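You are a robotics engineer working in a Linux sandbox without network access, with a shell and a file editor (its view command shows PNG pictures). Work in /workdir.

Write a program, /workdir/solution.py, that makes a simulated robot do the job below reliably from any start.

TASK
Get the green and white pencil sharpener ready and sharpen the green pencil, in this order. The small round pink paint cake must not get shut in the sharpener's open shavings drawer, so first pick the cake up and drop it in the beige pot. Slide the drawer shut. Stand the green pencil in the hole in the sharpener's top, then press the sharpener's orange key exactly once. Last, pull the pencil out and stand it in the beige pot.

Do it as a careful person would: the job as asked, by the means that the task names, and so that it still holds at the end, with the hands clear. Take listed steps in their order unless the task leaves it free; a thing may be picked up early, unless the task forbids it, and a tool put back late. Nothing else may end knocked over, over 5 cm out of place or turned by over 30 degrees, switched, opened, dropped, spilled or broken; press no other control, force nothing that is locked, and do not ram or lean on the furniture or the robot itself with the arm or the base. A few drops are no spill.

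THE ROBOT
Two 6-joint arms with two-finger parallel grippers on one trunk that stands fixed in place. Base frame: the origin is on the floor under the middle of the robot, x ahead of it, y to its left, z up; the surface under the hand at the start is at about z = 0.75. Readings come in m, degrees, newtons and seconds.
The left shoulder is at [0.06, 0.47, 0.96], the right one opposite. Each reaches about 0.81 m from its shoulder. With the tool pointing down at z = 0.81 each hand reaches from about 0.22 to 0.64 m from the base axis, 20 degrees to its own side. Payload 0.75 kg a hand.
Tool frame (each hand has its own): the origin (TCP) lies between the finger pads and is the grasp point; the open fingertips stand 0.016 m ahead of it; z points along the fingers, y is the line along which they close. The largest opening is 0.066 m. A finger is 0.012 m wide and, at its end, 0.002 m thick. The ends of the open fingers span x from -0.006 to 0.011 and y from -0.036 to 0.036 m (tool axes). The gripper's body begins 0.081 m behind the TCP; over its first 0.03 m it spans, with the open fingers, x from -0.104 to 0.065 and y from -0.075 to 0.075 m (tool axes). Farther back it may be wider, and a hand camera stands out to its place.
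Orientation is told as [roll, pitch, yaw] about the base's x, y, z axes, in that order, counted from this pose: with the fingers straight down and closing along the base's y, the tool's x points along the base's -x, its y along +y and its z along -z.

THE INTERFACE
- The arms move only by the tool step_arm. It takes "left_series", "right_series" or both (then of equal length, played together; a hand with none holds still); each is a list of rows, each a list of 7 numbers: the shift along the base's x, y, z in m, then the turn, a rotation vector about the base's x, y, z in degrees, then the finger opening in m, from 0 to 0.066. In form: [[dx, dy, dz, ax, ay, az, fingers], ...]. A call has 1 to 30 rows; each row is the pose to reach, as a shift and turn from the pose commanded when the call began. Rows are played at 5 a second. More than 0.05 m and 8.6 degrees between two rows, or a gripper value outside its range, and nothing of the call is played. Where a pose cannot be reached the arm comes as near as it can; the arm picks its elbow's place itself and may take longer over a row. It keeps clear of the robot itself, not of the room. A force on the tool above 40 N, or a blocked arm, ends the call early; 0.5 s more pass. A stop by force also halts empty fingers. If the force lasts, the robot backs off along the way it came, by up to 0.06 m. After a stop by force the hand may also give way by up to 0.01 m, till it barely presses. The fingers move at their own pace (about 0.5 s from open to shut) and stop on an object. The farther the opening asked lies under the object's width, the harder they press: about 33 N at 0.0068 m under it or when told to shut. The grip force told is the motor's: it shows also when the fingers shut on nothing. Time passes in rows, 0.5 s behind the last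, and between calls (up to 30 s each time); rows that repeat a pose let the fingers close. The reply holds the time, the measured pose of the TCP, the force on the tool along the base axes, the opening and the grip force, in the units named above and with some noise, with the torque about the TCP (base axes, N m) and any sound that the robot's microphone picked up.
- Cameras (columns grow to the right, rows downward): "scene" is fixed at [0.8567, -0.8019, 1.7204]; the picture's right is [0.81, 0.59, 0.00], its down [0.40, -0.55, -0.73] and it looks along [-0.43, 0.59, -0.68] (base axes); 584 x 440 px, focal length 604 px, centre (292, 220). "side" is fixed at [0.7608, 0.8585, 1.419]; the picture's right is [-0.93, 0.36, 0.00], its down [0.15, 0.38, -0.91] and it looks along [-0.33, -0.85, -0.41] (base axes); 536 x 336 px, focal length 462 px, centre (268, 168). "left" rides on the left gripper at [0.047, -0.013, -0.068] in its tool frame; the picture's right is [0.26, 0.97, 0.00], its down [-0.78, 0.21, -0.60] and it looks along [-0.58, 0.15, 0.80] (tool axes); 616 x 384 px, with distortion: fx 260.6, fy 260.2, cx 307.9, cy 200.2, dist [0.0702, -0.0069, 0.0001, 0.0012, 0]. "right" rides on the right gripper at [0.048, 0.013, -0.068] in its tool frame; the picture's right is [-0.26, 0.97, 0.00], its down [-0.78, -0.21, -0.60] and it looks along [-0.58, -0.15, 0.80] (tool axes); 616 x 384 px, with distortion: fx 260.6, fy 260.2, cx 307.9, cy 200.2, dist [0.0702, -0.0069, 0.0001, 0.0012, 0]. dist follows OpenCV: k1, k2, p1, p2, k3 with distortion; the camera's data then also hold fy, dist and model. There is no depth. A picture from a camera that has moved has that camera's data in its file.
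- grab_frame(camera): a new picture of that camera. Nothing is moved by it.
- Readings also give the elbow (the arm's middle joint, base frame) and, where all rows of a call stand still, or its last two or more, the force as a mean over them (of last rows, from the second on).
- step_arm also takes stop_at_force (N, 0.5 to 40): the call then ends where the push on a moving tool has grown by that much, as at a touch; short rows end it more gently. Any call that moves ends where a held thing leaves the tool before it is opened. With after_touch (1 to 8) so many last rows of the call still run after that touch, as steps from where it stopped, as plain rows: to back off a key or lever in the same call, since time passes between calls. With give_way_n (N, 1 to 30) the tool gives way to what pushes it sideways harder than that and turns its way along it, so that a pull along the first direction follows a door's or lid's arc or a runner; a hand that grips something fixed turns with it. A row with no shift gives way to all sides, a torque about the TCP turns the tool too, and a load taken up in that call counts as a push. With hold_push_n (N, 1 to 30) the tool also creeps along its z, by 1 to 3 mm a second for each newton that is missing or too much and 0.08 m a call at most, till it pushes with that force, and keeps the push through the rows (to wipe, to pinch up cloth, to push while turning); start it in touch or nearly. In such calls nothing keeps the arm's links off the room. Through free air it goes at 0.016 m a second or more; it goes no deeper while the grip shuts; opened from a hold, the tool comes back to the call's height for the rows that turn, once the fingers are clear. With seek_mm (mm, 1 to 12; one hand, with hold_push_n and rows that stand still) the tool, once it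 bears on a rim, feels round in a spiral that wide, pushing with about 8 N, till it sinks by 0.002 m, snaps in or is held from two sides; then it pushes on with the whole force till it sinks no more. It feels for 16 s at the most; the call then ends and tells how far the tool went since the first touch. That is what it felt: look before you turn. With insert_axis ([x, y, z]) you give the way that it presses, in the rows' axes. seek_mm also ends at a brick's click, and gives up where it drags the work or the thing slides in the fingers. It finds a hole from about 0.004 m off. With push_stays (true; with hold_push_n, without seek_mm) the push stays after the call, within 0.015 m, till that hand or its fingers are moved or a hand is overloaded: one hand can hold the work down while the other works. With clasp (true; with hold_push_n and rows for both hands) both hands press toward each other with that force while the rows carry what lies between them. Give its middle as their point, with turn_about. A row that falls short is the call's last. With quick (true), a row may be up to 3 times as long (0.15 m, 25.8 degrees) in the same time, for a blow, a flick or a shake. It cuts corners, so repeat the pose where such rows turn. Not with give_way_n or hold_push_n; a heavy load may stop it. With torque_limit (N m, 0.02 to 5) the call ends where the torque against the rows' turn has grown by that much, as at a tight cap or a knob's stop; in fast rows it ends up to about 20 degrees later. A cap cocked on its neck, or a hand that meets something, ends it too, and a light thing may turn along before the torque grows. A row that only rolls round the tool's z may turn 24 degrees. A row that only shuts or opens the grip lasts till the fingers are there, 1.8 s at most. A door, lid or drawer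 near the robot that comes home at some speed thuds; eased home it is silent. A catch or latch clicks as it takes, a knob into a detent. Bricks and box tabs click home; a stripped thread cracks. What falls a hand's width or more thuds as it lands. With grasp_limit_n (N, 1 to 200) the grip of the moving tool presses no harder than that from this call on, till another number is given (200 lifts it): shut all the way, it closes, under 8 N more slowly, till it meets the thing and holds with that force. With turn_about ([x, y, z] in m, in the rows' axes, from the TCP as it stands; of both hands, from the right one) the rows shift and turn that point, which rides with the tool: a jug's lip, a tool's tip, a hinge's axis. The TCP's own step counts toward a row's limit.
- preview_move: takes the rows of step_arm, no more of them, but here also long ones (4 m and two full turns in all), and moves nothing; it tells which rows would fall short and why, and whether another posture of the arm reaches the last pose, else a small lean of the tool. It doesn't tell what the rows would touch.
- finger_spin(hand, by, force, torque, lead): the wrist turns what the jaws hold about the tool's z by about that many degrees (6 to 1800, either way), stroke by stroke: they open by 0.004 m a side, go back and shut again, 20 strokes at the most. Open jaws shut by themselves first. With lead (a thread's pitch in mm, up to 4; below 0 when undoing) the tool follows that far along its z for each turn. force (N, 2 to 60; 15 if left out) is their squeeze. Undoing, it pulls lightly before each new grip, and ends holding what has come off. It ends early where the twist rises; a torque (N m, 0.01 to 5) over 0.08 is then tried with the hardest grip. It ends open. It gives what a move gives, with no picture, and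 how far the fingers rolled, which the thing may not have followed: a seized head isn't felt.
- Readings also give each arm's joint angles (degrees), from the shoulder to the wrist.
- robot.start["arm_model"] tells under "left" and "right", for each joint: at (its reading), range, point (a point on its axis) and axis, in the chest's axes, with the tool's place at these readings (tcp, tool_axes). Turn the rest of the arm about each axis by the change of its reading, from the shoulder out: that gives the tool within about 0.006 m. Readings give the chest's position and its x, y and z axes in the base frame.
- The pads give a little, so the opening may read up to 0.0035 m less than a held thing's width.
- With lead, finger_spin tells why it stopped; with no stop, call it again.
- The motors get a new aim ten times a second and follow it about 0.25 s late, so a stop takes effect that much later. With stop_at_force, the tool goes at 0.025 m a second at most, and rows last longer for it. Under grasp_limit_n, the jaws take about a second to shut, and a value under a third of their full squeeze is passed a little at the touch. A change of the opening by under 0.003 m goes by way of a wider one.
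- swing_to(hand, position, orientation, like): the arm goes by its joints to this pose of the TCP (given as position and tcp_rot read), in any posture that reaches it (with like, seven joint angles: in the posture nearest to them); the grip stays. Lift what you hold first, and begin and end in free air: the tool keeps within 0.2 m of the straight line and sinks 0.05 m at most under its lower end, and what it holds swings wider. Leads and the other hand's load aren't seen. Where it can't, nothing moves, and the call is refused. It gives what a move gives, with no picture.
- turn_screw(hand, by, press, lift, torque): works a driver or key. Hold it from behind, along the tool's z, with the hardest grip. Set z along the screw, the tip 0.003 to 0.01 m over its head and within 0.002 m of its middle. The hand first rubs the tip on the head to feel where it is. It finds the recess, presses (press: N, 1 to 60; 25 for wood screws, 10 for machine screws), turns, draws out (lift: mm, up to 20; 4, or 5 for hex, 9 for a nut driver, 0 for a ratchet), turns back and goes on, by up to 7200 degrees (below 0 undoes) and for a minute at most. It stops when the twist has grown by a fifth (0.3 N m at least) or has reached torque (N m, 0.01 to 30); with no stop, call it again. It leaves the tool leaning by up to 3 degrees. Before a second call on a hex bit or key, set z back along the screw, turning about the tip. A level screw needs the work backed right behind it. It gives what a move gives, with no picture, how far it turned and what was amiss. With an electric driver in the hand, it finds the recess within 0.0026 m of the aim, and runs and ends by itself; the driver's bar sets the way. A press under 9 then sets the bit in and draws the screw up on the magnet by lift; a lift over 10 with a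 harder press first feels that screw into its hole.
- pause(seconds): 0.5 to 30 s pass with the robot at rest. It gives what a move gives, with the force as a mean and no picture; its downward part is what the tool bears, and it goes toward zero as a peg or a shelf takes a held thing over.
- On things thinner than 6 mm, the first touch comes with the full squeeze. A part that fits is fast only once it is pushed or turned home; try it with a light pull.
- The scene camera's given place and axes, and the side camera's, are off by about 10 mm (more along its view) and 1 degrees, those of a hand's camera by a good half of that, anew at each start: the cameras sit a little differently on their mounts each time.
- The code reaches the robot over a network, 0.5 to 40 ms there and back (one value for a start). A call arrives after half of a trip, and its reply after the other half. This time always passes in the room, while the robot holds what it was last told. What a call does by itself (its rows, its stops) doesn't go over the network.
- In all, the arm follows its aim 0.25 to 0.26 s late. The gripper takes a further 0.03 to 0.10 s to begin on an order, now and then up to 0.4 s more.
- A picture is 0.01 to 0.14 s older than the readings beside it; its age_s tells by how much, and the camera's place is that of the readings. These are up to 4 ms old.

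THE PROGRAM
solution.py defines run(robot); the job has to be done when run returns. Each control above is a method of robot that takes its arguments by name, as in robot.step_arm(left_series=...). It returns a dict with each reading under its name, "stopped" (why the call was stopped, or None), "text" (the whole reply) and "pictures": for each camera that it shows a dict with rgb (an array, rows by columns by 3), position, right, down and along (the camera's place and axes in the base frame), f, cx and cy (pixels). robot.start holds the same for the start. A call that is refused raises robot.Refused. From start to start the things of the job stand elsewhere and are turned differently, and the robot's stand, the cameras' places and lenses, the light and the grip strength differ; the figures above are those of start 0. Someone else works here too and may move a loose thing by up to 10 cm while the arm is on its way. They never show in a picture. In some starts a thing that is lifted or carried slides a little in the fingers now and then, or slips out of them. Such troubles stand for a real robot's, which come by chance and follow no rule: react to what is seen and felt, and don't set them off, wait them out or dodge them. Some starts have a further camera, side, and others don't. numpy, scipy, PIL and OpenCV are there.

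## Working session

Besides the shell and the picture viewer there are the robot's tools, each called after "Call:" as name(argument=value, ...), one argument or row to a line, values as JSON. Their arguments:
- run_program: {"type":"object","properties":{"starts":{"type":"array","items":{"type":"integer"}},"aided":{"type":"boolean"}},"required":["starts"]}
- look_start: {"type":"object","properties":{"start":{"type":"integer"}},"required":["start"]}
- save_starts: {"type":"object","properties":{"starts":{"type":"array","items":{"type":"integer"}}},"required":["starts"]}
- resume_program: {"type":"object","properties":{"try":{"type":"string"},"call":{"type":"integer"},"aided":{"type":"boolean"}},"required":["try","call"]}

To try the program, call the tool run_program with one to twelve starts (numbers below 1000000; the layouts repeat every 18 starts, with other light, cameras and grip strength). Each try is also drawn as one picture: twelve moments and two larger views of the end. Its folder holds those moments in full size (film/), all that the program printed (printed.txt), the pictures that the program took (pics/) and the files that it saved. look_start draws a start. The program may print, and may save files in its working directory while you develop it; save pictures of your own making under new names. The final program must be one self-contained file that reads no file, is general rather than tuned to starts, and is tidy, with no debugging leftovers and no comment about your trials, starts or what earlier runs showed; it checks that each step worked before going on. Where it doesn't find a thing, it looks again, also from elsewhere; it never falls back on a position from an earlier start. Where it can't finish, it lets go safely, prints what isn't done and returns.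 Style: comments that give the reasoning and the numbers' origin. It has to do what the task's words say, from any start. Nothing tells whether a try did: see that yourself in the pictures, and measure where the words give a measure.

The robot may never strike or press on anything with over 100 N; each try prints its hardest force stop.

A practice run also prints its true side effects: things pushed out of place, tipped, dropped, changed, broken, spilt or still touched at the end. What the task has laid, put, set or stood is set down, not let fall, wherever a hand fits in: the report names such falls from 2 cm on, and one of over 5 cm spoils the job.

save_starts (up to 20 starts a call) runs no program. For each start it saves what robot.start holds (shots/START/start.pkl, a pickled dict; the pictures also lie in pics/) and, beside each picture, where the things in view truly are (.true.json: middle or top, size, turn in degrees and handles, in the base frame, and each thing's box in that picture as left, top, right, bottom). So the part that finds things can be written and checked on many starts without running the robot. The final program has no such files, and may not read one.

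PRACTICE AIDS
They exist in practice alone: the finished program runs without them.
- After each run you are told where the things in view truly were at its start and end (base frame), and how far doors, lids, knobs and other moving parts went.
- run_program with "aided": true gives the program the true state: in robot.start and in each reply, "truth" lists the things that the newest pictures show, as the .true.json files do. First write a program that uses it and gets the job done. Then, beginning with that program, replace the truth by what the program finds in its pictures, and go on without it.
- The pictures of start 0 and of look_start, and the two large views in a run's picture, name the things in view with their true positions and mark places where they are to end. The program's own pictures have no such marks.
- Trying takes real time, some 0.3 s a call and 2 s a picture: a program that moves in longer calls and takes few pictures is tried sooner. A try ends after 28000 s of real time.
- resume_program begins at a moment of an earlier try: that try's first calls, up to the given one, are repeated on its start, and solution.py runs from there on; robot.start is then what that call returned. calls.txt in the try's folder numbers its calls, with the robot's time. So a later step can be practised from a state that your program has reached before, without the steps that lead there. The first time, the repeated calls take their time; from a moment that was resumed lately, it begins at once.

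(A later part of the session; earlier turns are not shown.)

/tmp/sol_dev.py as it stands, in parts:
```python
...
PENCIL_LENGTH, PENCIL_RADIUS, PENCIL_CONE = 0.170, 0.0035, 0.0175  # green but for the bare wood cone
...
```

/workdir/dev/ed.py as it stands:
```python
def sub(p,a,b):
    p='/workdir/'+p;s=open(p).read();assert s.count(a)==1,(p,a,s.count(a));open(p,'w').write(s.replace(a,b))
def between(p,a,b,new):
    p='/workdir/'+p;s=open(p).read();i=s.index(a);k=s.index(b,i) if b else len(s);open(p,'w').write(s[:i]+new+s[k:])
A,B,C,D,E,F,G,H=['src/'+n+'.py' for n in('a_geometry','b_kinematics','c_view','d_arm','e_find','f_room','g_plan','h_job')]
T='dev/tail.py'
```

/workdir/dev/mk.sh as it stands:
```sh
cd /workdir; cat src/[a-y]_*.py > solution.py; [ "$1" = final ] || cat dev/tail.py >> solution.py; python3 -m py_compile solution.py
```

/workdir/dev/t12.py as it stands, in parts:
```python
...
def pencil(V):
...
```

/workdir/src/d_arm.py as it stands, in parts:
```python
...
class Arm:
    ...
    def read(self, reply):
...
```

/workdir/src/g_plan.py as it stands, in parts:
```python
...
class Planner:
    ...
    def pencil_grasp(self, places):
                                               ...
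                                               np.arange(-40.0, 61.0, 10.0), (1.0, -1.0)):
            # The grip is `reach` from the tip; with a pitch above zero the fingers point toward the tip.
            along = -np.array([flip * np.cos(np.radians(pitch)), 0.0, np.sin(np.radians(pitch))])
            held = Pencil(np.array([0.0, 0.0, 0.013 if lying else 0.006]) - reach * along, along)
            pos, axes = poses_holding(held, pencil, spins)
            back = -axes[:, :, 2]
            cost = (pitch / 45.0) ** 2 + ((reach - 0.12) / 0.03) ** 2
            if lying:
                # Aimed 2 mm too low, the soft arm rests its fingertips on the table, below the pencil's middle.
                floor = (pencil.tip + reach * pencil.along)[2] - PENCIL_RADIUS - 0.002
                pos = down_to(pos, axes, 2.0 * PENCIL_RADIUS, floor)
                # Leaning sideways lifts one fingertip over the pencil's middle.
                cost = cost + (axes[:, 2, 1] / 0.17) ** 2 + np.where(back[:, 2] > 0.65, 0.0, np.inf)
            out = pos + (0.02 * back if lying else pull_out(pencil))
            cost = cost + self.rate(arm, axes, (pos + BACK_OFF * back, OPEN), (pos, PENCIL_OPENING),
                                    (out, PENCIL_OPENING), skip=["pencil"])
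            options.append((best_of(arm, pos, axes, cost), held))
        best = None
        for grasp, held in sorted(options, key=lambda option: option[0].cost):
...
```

```bash
cd /workdir && cat runs/024_start200/notes.txt | sed -n 1,60p | cut -c1-220; echo; grep -h -B3 "took" runs/02[1-4]*/notes.txt | grep -A3 approach | grep -v "^--" | head -0
```

```text
88 v12 survey cake [0.4973 0.0217 0.7609] pot [ 0.2899 -0.2246  0.85  ] Sharpener(hole=array([ 0.597 , -0.0638,  0.866 ]), front=array([-0.9995, -0.0329,  0.    ]), drawer=np.float64(0.05600000000000008)) Pencil(tip=arra
88 v12 >> drop_cake
98 v12 approach ('l c5.4 t37 h-80', array([0.496 , 0.0289, 0.7673]))
107 v13   settled l [ 0.3 -0.3 -0.7]
110 v13   settled l [ 0.1 -0.2  0.3]
112 v13   settled l [0.6 0.2 0.6]
113 v13 took [ 0.7 -0.6  1.2] w 40.0
115 v13 approach ('l c2.2 t60 h-90', array([ 0.2905, -0.2133,  0.87  ]))
121 v14 pot True [ 0.2899 -0.2246  0.85  ]
124 v14   settled l [ 0.   0.8 -1.4]
135 v15 >> shut_drawer
137 v15 approach ('r c0.9 t25 h0', array([ 0.4515, -0.0724,  0.7811]))
155 v17   settled r [-0.3  0.5  0.4]
162 v17 SOUND {'heard': 'click'}
174 v19 sharpener Sharpener(hole=array([ 0.5969, -0.064 ,  0.866 ]), front=array([-0.9989, -0.0471,  0.    ]), drawer=np.float64(2.7755575615628914e-17))
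174 v19 >> stand_pencil_in_hole
176 v19 approach ('r c1.0 t12 h15', array([ 0.4285, -0.0038,  0.7655]))
191 v20   settled r [-0.   0.7 -0.7]
196 v20   settled r [0.5 1.5 5.1]
200 v20   settled r [1.1 1.2 3.9]
201 v20 SETBACK the fingers do not hold it
287 v32 survey cake None pot [ 0.2892 -0.2246  0.85  ] Sharpener(hole=array([ 0.597 , -0.0638,  0.866 ]), front=array([-0.9992, -0.0408,  0.    ]), drawer=np.float64(0.0030000000000000304)) Pencil(tip=array([ 0.3355, -0.
287 v32 >> stand_pencil_in_hole
295 v32 approach ('r c0.6 t0 h168', array([ 0.4452, -0.0917,  0.7642]))
312 v33   settled r [-0.4  0.4  0.8]
316 v33   settled r [0.7 0.3 1.4]
320 v33   settled r [0.3 0.  1.4]
321 v33 took [0.7 0.3 1.4] w 6.4
321 v33 held [115.6  -0.4  11.7] [-1.     -0.0016  0.0013] tip [ 0.3355 -0.0569  0.7538] hole [ 0.597  -0.0638  0.866 ]
324 v33 approach ('r c0.2 t90 h37', array([ 0.5872, -0.0706,  0.9386]))
342 v36 held [117.5   3.   12.5] [-1.     -0.009   0.0008] tip [ 0.5945 -0.0613  0.909 ] hole [ 0.5968 -0.0637  0.866 ]
346 v36   settled r [0.5 0.3 0.9]
357 v39 held [117.1   4.4  12.9] [-0.9998 -0.0214 -0.0017] tip [ 0.5968 -0.0624  0.8791] hole [ 0.5965 -0.0632  0.866 ]
360 v39   settled r [ 0.1 -0.2 -0.6]
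362 v39   settled r [ 0.1  0.4 -1.6]
363 v39   settled r [0.  0.  0.9]
365 v39   settled r [-0.6  0.3  0.2]
367 v39   settled r [0.2 0.4 0.6]
376 v41 standing Pencil(tip=array([ 0.5997, -0.0727,  0.8266]), along=array([-0.0412,  0.0969,  0.9944]))
376 v41 >> press_key
376 v41 >> stand_pencil_in_hole
378 v41 approach ('r c1.9 t40 h40', array([ 0.5642, -0.068 ,  0.8961]))
396 v43   settled r [-1.   0.1  0.2]
398 v43 SOUND {'heard': 'click, click'}
401 v43 >> stand_pencil_in_pot
420 v46 standing Pencil(tip=array([ 0.5977, -0.0635,  0.826 ]), along=array([-0.0441, -0.0171,  0.9989]))
421 v46 approach ('r c0.5 t92 h21', array([ 0.5864, -0.0678,  0.9555]))
429 v47 unlocated right
434 v47   settled r [ 0.1  0.  -1.1]
436 v47   settled r [ 0.5  0.9 -0.5]
437 v47   settled r [ 0.5  0.4 -0.7]
438 v47 took [ 1.3 -1.  -0.8] w 5.4
438 v47 held [129.1   1.5   5.3] [-1.    -0.001 -0.001] tip [ 0.5977 -0.0635  0.826 ] hole [ 0.5965 -0.0632  0.866 ]
441 v47 approach ('r c0.2 t63 h8', array([ 0.3155, -0.2266,  0.8757]))
455 v49 pot True [ 0.2892 -0.2246  0.85  ]
461 v50 pot True [ 0.2892 -0.2246  0.85  ]
461 v50 held [131.7   2.4   2.2] [-0.9999 -0.0083  0.0147] tip [ 0.314  -0.2232  0.906 ] hole [ 0.5965 -0.0632  0.866 ]
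461 v50 approach ('r c0.1 t64 h-8', array([ 0.3173, -0.2253,  0.8777]))
476 v52 pot True [ 0.2892 -0.2246  0.85  ]
476 v52 held [132.2   2.9   0.8] [-0.9996 -0.0139  0.0234] tip [ 0.3156 -0.2232  0.8692] hole [ 0.5965 -0.0632  0.866 ]
```

```bash
cd /workdir && awk '$1>=188 && $1<=203' runs/024_start200/moves.txt | cut -c1-260; grep -n "approach\|settled\|took\|SETB" runs/021_start103/notes.txt | sed -n 8,34p | cut -c1-150; echo; python3 - <<'E'
import re,glob
# lying-pencil grasps: approach descr, final settle dz, result
for f in sorted(glob.glob('/workdir/runs/0[12]*/notes.txt')):
    L=open(f).read().split('\n')
    for i,l in enumerate(L):
        m=re.search(r"approach \('(\w) c([\d.]+) t(\d+) h(-?\d+)', array\(\[(.*?)\]",l)
        if m and i and '>> stand_pencil_in_hole' in L[i-1] and int(m.group(3))<45 and float(m.group(5).split(',')[2])<0.78:
            s=[x for x in L[i+1:i+7] if 'settled' in x][:3]
            r=[x for x in L[i+1:i+8] if 'took' in x or 'SETB' in x][:1]
            print(f.split('/')[3],int(f.split('/')[3].split('start')[1])%18,m.group(1),m.group(2),'t'+m.group(3),'h'+m.group(4),[x.split('[')[1].split()[-1].strip(']') or x.split('[')[1].split()[-2] for x in s],r[0].split(' ',2)[2][-30:] if r else '')
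E
```

```text
188 r n1 want [-0.03 -0.34  0.21 -0.3  -0.12 -0.08] err [ 0.03  0.41 -0.28 -0.07  0.15  0.22] push [-0.05 -0.98  0.66 -0.24 -0.39 -0.08] F [13.4, 16.5, -4.1] w 21.6 []
190 r n1 want [-0.03 -0.41  0.28  0.07 -0.15 -0.22] err [ 0.02  0.25  0.3   0.46 -0.25  0.16] push [-0.05 -1.13  0.48  0.23 -0.24 -0.17] F [-4.2, -4.8, -3.6] w 21.6 []
191 r n1 want [-0.02 -0.25 -0.3  -0.46  0.25 -0.16] err [ 0.02  0.23 -0.32  0.07  0.11 -0.18] push [-0.05 -1.27 -0.15 -0.28  0.2  -0.07] F [11.9, 16.1, -2.9] w 21.6 []
193 r n3 want [-0.18  1.44 -0.65 -0.1  -0.83  0.13] err [ 0.09 -0.4   0.18  0.15 -0.12 -0.07] push [-0.05  1.11 -0.15 -0.28 -0.24 -0.05] F [6.8, 9.7, -0.5] w 21.6 []
194 r n1 want [-0.09  0.4  -0.18 -0.15  0.12  0.07] err [ 0.05 -0.43  0.27  0.13 -0.08 -0.09] push [-0.05  1.11 -0.15 -0.28  0.2  -0.05] F [3.0, 3.2, -0.3] w 21.6 []
196 r n1 want [-0.05  0.43 -0.27 -0.13  0.08  0.09] err [ 0.06 -0.45 -0.1  -0.03  0.15 -0.08] push [-0.05  1.11 -0.15 -0.28  0.2  -0.05] F [1.3, 0.6, -0.2] w 21.6 []
198 r n1 want [-0.06  0.46  0.02  0.04 -0.09  0.06] err [ 0.05 -0.23  0.04  0.25 -0.12 -0.05] push [-0.05  1.11  0.48  0.23 -0.24 -0.05] F [-3.1, -4.0, -0.8] w 12.5 []
200 r n1 want [-0.05  0.23 -0.04 -0.25  0.12  0.05] err [ 0.05 -0.14 -0.47 -0.21  0.4   0.09] push [-0.05  1.11 -0.15 -0.28  0.2  -0.05] F [-10.9, -14.7, -1.3] w 12.5 []
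12:160 v17   settled r [-0.3 -0.5  0.4]
16:184 v19 approach ('r c3.1 t17 h21', array([ 0.4692, -0.0038,  0.7659]))
17:197 v20   settled r [0.7 0.8 0.5]
18:202 v20   settled r [-0.5  0.8  4.9]
19:203 v20 SETBACK the fingers do not hold it
22:307 v32 approach ('r c4.2 t23 h36', array([0.4759, 0.0072, 0.766 ]))
23:323 v33   settled r [ 0.4 -0.2 -0.7]
24:328 v33   settled r [0.8 0.8 5.2]
25:329 v33 SETBACK the fingers do not hold it
28:429 v45 approach ('r c4.7 t23 h40', array([0.4813, 0.0165, 0.7661]))
29:444 v46   settled r [-0.3 -0.2  0.4]
30:448 v46   settled r [0.1 1.5 3.4]
31:449 v46 took [0.1 1.4 2.4] w 5.7
33:452 v46 approach ('r c1.1 t100 h22', array([ 0.6031, -0.0325,  0.9353]))
35:483 v49   settled r [ 0.1  0.3 -0.3]
37:494 v52   settled r [-0.3  0.6  0.9]
38:498 v52   settled r [-0.1 -0.6 -1.5]
39:500 v52   settled r [-0.5  0.3  0.4]
40:501 v52   settled r [-0.   0.7  1.8]
41:503 v52   settled r [0.4 0.5 1.3]
45:513 v54 approach ('r c2.1 t40 h29', array([ 0.5846, -0.0308,  0.8961]))
46:532 v56   settled r [-0.2  0.9 -0.2]
50:559 v59 approach ('r c0.7 t77 h22', array([ 0.6187, -0.0287,  0.9581]))
51:566 v60   settled r [ 0.  -0.5  0.2]
52:568 v60   settled r [-0.1 -0.1  0.1]
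53:569 v60 took [-0.1  0.   0.3] w 4.5
55:572 v60 approach ('r c0.3 t59 h-179', array([ 0.2467, -0.1304,  0.8776]))

010_start7 7 r 1.5 t10 h71 ['0.3', '0.5'] took [0.1 0.2 0.6] w 6.5
013_start12 12 r 0.4 t0 h-116 ['0.3', '-0.7'] took [ 0.2 -0.2 -0.6] w 6.7
014_start10 10 l 0.6 t9 h-84 ['0.7', '3.9'] took [ 2.  -1.1  3.8] w 6.6
014_start3 3 r 0.3 t9 h73 ['0.1', '-0.5'] took [-0.7  0.3 -0.3] w 6.4
015_start36 0 r 0.4 t0 h19 ['-0.1', '1.3'] took [1.  0.7 1.4] w 6.7
015_start37 1 r 0.4 t10 h-23 ['-1.1', '2.2'] took [0.3 0.1 2.2] w 6.9
015_start38 2 r 0.9 t12 h15 ['-0.6', '2.8'] took [0.7 1.9 3.2] w 5.6
015_start40 4 r 0.5 t20 h78 ['-0.', '1.3'] took [0.8 0.  1.4] w 6.5
016_start41 5 l 2.2 t30 h-134 ['0.3', '1.1'] took [0.7 1.5 0.8] w 6.3
017_start42 6 l 2.2 t6 h54 ['-0.5', '2.'] took [ 0.1 -1.2  2.1] w 6.5
017_start44 8 r 1.1 t12 h-28 ['-1.', '2.5'] took [0.7 1.  2.5] w 5.8
017_start45 9 l 0.6 t0 h-175 ['-1.1', '2.1'] took [ 0.  -0.2  2.2] w 6.8
017_start47 11 l 0.4 t10 h26 ['-0.3', '2.'] took [0.6 0.1 2. ] w 6.8
017_start49 13 r 2.0 t17 h20 ['-0.4', '4.1'] took [0.2 1.1 4.2] w 6.0
018_start50 14 r 1.9 t17 h83 ['-0.2', '3.7'] took [0.8 0.4 3.8] w 5.7
018_start51 15 r 0.4 t0 h142 ['0.4', '2.8'] took [0.3 0.8 2.8] w 6.5
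018_start52 16 r 0.4 t10 h-103 ['-0.', '0.9'] took [ 0.6 -0.4  1. ] w 6.6
018_start53 17 r 0.5 t9 h124 ['-0.1', '0.9'] took [1.5 0.8 2.2] w 6.5
018_start67 13 l 1.9 t12 h-67 ['0.5', '1.7'] took [ 0.5 -0.8  1.3] w 5.6
019_start11 11 l 0.5 t0 h-154 ['-0.2', '0.7'] took [ 0.2 -0.8  0.7] w 6.4
019_start15 15 r 0.5 t0 h-41 ['-0.1', '1.8'] took [0.4 0.6 1.9] w 6.8
019_start6 6 l 3.9 t6 h54 ['0.4', '3.5'] K it is no longer where it was
019_start6 6 r 1.7 t7 h54 ['0.4', '3.5'] took [1.4 1.9 3.8] w 6.1
019_start8 8 r 3.3 t21 h-12 ['-0.', '3.5'] took [0.9 2.1 3.6] w 6.2
020_start62 8 r 3.1 t12 h-28 ['0.2', '1.2'] took [-0.4  0.2  1.2] w 6.5
021_start100 10 r 0.8 t10 h95 ['-0.7', '2.9'] took [1.6 0.1 3. ] w 7.0
021_start101 11 l 0.5 t9 h26 ['-0.1', '0.2'] took [ 0.4 -0.5  0.2] w 6.6
021_start102 12 r 0.8 t9 h-102 ['-0.9', '3.1'] took [0.3 2.3 3.1] w 6.6
021_start103 13 r 3.1 t17 h21 ['0.5', '4.9'] ACK the fingers do not hold it
021_start103 13 r 4.2 t23 h36 ['-0.7', '5.2'] ACK the fingers do not hold it
021_start103 13 r 4.7 t23 h40 ['0.4', '3.4'] took [0.1 1.4 2.4] w 5.7
021_start104 14 l 1.0 t0 h140 ['0.1', '3.9'] K it is no longer where it was
021_start104 14 l 1.2 t19 h-42 ['0.1', '3.9'] took [ 0.8 -1.   4. ] w 6.4
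021_start105 15 r 0.3 t0 h-41 ['-1.1', '1.4'] took [0.6 1.1 1.4] w 6.3
021_start106 16 r 0.6 t9 h-103 ['-0.4', '2.5'] took [0.7 0.8 2.6] w 6.9
021_start108 0 r 0.4 t10 h15 ['-0.2', '2.8'] K it is no longer where it was
021_start108 0 r 1.1 t12 h-18 ['-0.2', '2.8'] took [2.  0.9 2.9] w 5.8
021_start109 1 r 0.3 t9 h-23 ['-0.1', '2.1'] took [1.2 0.8 2. ] w 6.6
021_start110 2 r 0.9 t12 h15 ['0.3', '2.9'] took [0.8 2.6 3.8] w 6.0
021_start111 3 r 0.5 t10 h74 ['-0.3', '1.9'] took [1.5 2.  1.9] w 6.7
022_start100 10 l 0.7 t19 h-84 ['-0.2', '4.9', '4.9'] took [ 0.2 -2.4  5. ] w 6.9
022_start103 13 l 0.9 t20 h-32 ['0.9', '2.7'] hing is no longer where it was
022_start103 13 l 0.9 t20 h-32 ['0.9', '2.7', '2.8'] took [ 0.6 -1.   2.8] w 6.6
023_start125 17 r 0.4 t19 h124 ['0.1', '0.5', '0.6'] took [ 0.9 -0.4  0.4] w 6.9
024_start200 2 r 1.0 t12 h15 ['-0.7', '5.1', '3.9'] ACK the fingers do not hold it
024_start200 2 r 0.6 t0 h168 ['0.8', '1.4', '1.4'] took [0.7 0.3 1.4] w 6.4
024_start201 3 r 0.4 t0 h-108 ['1.1', '1.', '1.1'] took [0.3 0.3 0.9] w 6.5
024_start202 4 r 0.8 t0 h81 ['-0.5', '2.9', '3.1'] took [1.3 0.5 3.2] w 6.5
024_start203 5 l 0.4 t0 h35 ['-0.8', '2.3', '2.3'] took [0.3 0.3 2.4] w 6.7
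024_start204 6 l 0.4 t0 h-56 ['-0.2', '1.2', '1.1'] took [ 0.6 -0.2  1.2] w 6.5
024_start205 7 l 0.2 t0 h-113 ['-0.7', '1.6', '1.6'] took [ 0.6 -0.6  1.7] w 6.3
024_start206 8 r 1.0 t12 h-28 ['0.2', '3.1', '2.5'] took [1.  1.9 2.8] w 5.8
024_start207 9 l 0.3 t0 h-175 ['-0.7', '4.9'] hing is no longer where it was
024_start207 9 l 2.3 t6 h-81 ['-0.7', '4.9', '2.9'] took [-0.4 -1.9  2.8] w 6.4
024_start208 10 r 0.6 t0 h96 ['-0.4', '1.1', '1.6'] took [0.6 1.5 1.5] w 6.7
024_start209 11 l 0.4 t0 h-154 ['-0.2', '0.6', '0.8'] took [ 1.2 -1.1  0.6] w 6.8
024_start210 12 r 0.4 t0 h-109 ['-0.2', '1.4', '1.3'] took [1.1 1.7 1.4] w 6.8
024_start211 13 l 0.9 t19 h-32 ['-1.7', '2.8', '3.'] took [ 0.1 -0.6  2.9] w 6.5
```

```bash
cd /workdir && python3 - <<'E'
exec(open('/workdir/dev/ed.py').read())
sub(G,'''                # Aimed 2 mm too low, the soft arm rests its fingertips on the table, below the pencil's middle.
                floor = (pencil.tip + reach * pencil.along)[2] - PENCIL_RADIUS - 0.002
''','''                # The fingertips have to get below the pencil's middle, and friction may leave the arm 4 mm short.
                # So they are aimed 5 mm too low, and the soft arm rests them on the table with a few newtons.
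                floor = (pencil.tip + reach * pencil.along)[2] - PENCIL_RADIUS - 0.005
''')
E
sh dev/mk.sh; awk 'length>120' src/*.py
```

```text
(no output)
```

Call:
run_program(
  starts=[218],
)

```text
start 218: the program ran to its end; ended at 481 s after 238 calls; force stops 0; side effects: none; picture: runs/035_start218/film.png
truly, at the start (base frame, m): rose paint cake middle [0.514, 0.015, 0.756], turned 35.0 degrees; brush pot middle [0.306, -0.232, 0.8], turned -80.0 degrees; shavings drawer middle [0.54, -0.072, 0.772], slid to 0.054 (shut 0.0, open 0.055); coloured pencil middle [0.417, 0.001, 0.753], turned 162.0 degrees; sharpener hole top [0.614, -0.07, 0.823], turned -89.0 degrees; sharpener key middle [0.586, -0.071, 0.867], slid to -0.0 (shut 0.0, open 0.003); eraser middle [0.3, 0.0, 0.756], turned -90.0 degrees; ink pad middle [0.449, -0.315, 0.756], turned -90.0 degrees; rubber stamp middle [0.45, -0.41, 0.789], turned -78.0 degrees; ink pad lid middle [0.521, -0.315, 0.753], turned to 180.0 degrees (shut 0.0, open 180.0); embosser lever middle [0.649, -0.19, 0.846], turned to -24.0 degrees (shut -24.0, open 1.0); electric pencil sharpener middle [0.614, -0.07, 0.808], turned -89.0 degrees; card embosser middle [0.65, -0.19, 0.775], turned -90.0 degrees; dryer switch middle [0.59, -0.5, 0.805], slid to 0.0 (shut 0.0, open 0.01); craft dryer middle [0.555, -0.5, 0.776], turned 180.0 degrees
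truly, at the end (base frame, m): rose paint cake middle [0.31, -0.23, 0.762], turned 35.0 degrees; brush pot middle [0.306, -0.232, 0.8], turned -80.0 degrees; shavings drawer middle [0.594, -0.071, 0.772], slid to 0.0001 (shut 0.0, open 0.055); coloured pencil middle [0.32, -0.232, 0.826], turned 177.0 degrees; sharpener hole top [0.614, -0.07, 0.823], turned -89.0 degrees; sharpener key middle [0.586, -0.071, 0.867], slid to -0.0 (shut 0.0, open 0.003); rubber stamp middle [0.45, -0.41, 0.789], turned -78.0 degrees; ink pad middle [0.449, -0.315, 0.756], turned -90.0 degrees; dryer switch middle [0.59, -0.5, 0.805], slid to 0.0 (shut 0.0, open 0.01); ink pad lid middle [0.521, -0.315, 0.753], turned to 180.0 degrees (shut 0.0, open 180.0); craft dryer middle [0.555, -0.5, 0.776], turned 180.0 degrees; blank watercolour card middle [0.51, -0.603, 0.75], turned -83.0 degrees
truly, parts that move: shavings drawer slides from 0 (shut) to 55 (open) mm: 54 at the start, -0 to 54 on the way, 0.1 at the end; sharpener key slides from 0 (shut) to 3 (open) mm: -0 at the start, -0 to 3 on the way, -0 at the end; ink pad lid turns from 0 (shut) to 180 (open) degrees: 180 at the start, 180 to 180 on the way, 180 at the end; embosser lever turns from -24 (shut) to 1 (open) degrees: -24 at the start, -24 to -24 on the way, -24 at the end; dryer switch slides from 0 (shut) to 10 (open) mm: 0 at the start, 0 to 0 on the way, 0 at the end
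done
```

```bash
cd /workdir && cut -c1-150 runs/035_start218/notes.txt | sed -n 8,60p; awk '$1>=280 && $1<=310' runs/035_start218/moves.txt | cut -c1-200 | tail -12
```

```text
130 v13 approach ('r c1.0 t29 h10', array([ 0.3035, -0.241 ,  0.8645]))
144 v15 pot False [ 0.3086 -0.2396  0.85  ]
149 v16 pot True [ 0.3086 -0.2396  0.85  ]
151 v16   settled r [-1.1 -0.  -1.4]
162 v17 >> shut_drawer
164 v17 approach ('r c0.9 t25 h0', array([ 0.4711, -0.0878,  0.7811]))
186 v19   settled r [ 0.4 -0.6 -0.3]
191 v19 SOUND {'heard': 'click'}
203 v21 sharpener Sharpener(hole=array([ 0.6164, -0.079 ,  0.866 ]), front=array([-0.9988, -0.0494,  0.    ]), drawer=np.float64(2.7755575615628914e-1
203 v21 >> stand_pencil_in_hole
205 v21 approach ('r c1.0 t12 h15', array([ 0.4483, -0.0186,  0.7626]))
222 v22   settled r [1.1 1.7 1.9]
227 v22   settled r [0.9 1.9 6. ]
230 v22   settled r [0.  1.6 5.3]
232 v22 took [-0.2  1.7  5.3] w 6.9
232 v22 held [112.8  -1.9  -5.5] [-0.985   0.0004  0.1725] tip [0.3419 0.0187 0.7536] hole [ 0.6164 -0.079   0.866 ]
234 v22 approach ('r c0.3 t99 h14', array([ 0.6024, -0.0808,  0.935 ]))
256 v25 held [117.3  -0.6  -1. ] [-0.9898 -0.0013  0.1424] tip [ 0.6211 -0.0786  0.9038] hole [ 0.6169 -0.0789  0.866 ]
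264 v25   settled r [ 0.6 -0.2 -0.6]
274 v28 held [116.8   0.3  -2.2] [-0.9891  0.0081  0.1469] tip [ 0.6162 -0.0783  0.878 ] hole [ 0.6167 -0.0788  0.866 ]
283 v28   settled r [-1.5 -0.9 -2.6]
290 v28   settled r [-0.4 -0.7 -1.2]
293 v28   settled r [-0.2 -1.1 -2.9]
295 v28   settled r [0.4 0.4 1.4]
298 v28   settled r [-0.5  0.1 -0.3]
315 v30 standing Pencil(tip=array([ 0.6177, -0.0786,  0.8303]), along=array([ 0.0026, -0.0452,  0.999 ]))
315 v30 >> press_key
315 v30 >> stand_pencil_in_hole
316 v30 approach ('r c0.1 t58 h10', array([ 0.5762, -0.0824,  0.89  ]))
329 v31 unlocated right
339 v32   settled r [ 0.1  0.4 -1.1]
341 v32 SOUND {'heard': 'click'}
345 v32 >> stand_pencil_in_pot
364 v35 standing Pencil(tip=array([ 0.6165, -0.0786,  0.8284]), along=array([ 0.0434, -0.0083,  0.999 ]))
367 v35 approach ('r c0.5 t67 h11', array([ 0.6167, -0.0808,  0.9606]))
382 v36   settled r [ 0.  -0.8 -0.1]
385 v36   settled r [ 0.4 -0.5 -0.4]
389 v36   settled r [0.2 0.2 0.4]
390 v36 took [0.1 0.2 0.5] w 6.3
390 v36 held [-122.7    1.4   50.4] [ 0.9401 -0.0091 -0.3407] tip [ 0.6165 -0.0786  0.8284] hole [ 0.6167 -0.0788  0.866 ]
393 v36 approach ('r c0.1 t43 h0', array([ 0.3359, -0.2394,  0.879 ]))
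408 v38 pot True [ 0.3086 -0.2396  0.85  ]
408 v38 held [-126.9    0.2   49. ] [ 0.9426 -0.0107 -0.3338] tip [ 0.3335 -0.2381  0.9042] hole [ 0.6167 -0.0788  0.866 ]
415 v38   settled r [0.5 0.7 0.7]
418 v40 pot True [ 0.3086 -0.2396  0.85  ]
425 v41 pot True [ 0.3086 -0.2396  0.85  ]
425 v41 held [-127.1   -1.    48.2] [ 0.9442 -0.0054 -0.3293] tip [ 0.3364 -0.2385  0.8703] hole [ 0.6167 -0.0788  0.866 ]
434 v41   settled r [-1.2  1.2  0.3]
438 v41   settled r [1.2 1.  0.9]
441 v41   settled r [ 0.5  1.1 -0.9]
443 v41   settled r [ 1.1  1.2 -0.4]
456 v44 standing Pencil(tip=array([ 0.2774, -0.2378,  0.7625]), along=array([ 0.5793, -0.0337,  0.8144]))
480 v44 right [-0.09  0.14 -0.58  0.84  1.41 -0.1 ] [  6.8 -10.4  -1. ] [-1.3  0.8 -8.6 -0.6  0.6  0.4] 15
283 r n1 want [-0.    0.06 -0.48  0.17  0.04 -0.19] err [ 0.01 -0.04  0.46 -0.05 -0.1   0.25] push [-0.02  1.15 -0.96  0.02  0.24 -0.18] F [1.9, 1.8, -1.2] w 6.0 []
284 r n2 want [-0.01  1.33 -0.45 -0.55 -0.91  0.75] err [-0.   -0.36 -0.06  0.14  0.08 -0.4 ] push [-0.02  1.37 -0.93 -0.35 -0.38  0.17] F [3.1, 1.8, 0.5] w 6.0 []
286 r n1 want [ 0.    0.36  0.06 -0.14 -0.08  0.4 ] err [ 0.04  0.31 -0.03  0.32 -0.23 -0.42] push [ 0.18  1.18  0.44 -0.55 -0.24  0.41] F [-2.2, -2.7, -2.1] w 6.0 []
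287 r n1 want [-0.04 -0.31  0.03 -0.32  0.23  0.42] err [ 0.01 -0.04  0.33 -0.2   0.23  0.23] push [-0.03 -1.42  0.44 -0.42  0.1   0.27] F [8.7, 9.9, -2.9] w 6.0 []
289 r n1 want [-0.01  0.04 -0.33  0.2  -0.23 -0.23] err [-0.02  0.01  0.2   0.16  0.01  0.04] push [-0.03  1.17 -1.05 -0.08 -0.25 -0.21] F [7.2, 8.7, -2.9] w 6.0 []
290 r n1 want [ 0.02 -0.01 -0.2  -0.16 -0.01 -0.04] err [-0.03 -0.    0.23 -0.08 -0.12  0.21] push [ 0.18 -1.42 -1.05 -0.38 -0.25 -0.33] F [8.4, 8.7, -4.3] w 6.0 []
292 r n4 want [ 0.03  2.01 -0.37 -0.74 -1.36  1.19] err [ 0.   -0.17 -0.38  0.23  0.06 -0.06] push [ 0.18  1.17 -1.05 -0.38 -0.25  0.27] F [6.2, 5.2, 0.6] w 6.0 []
293 r n1 want [-0.    0.17  0.38 -0.23 -0.06  0.06] err [ 0.03  0.27 -0.02  0.29 -0.18 -0.22] push [-0.03  1.17  0.44 -0.38 -0.25  0.27] F [0.7, 1.2, -2.9] w 6.0 []
295 r n3 want [-0.03  1.46 -0.23 -0.89 -1.01  1.29] err [ 0.04 -0.02 -0.11  0.21 -0.22  0.07] push [-0.03  1.17 -1.05 -0.38 -0.25  0.27] F [7.6, 5.8, -0.4] w 6.0 []
297 r n4 want [-0.04  1.81 -0.27 -0.75 -0.92  0.92] err [ 0.04 -0.12 -0.54  0.33  0.03 -0.32] push [-0.03  1.17 -1.05 -0.38 -0.25  0.27] F [6.7, 5.3, 0.4] w 6.0 []
298 r n1 want [-0.04  0.12  0.54 -0.33 -0.03  0.32] err [-0.07 -0.09  0.22 -0.34  0.1   0.37] push [-0.03  1.17  0.44 -0.38 -0.25  0.27] F [2.0, 2.6, -3.7] w 6.0 []
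301 r n4 want [ 2.85 -4.18 11.15  0.6  -6.77  2.96] err [-0.07  0.2  -0.11 -0.03 -0.04  0.21] push [ 0.18 -1.42  0.44 -0.08 -0.25  0.27] F [-3.2, -1.8, 0.4] w 21.9 []
```

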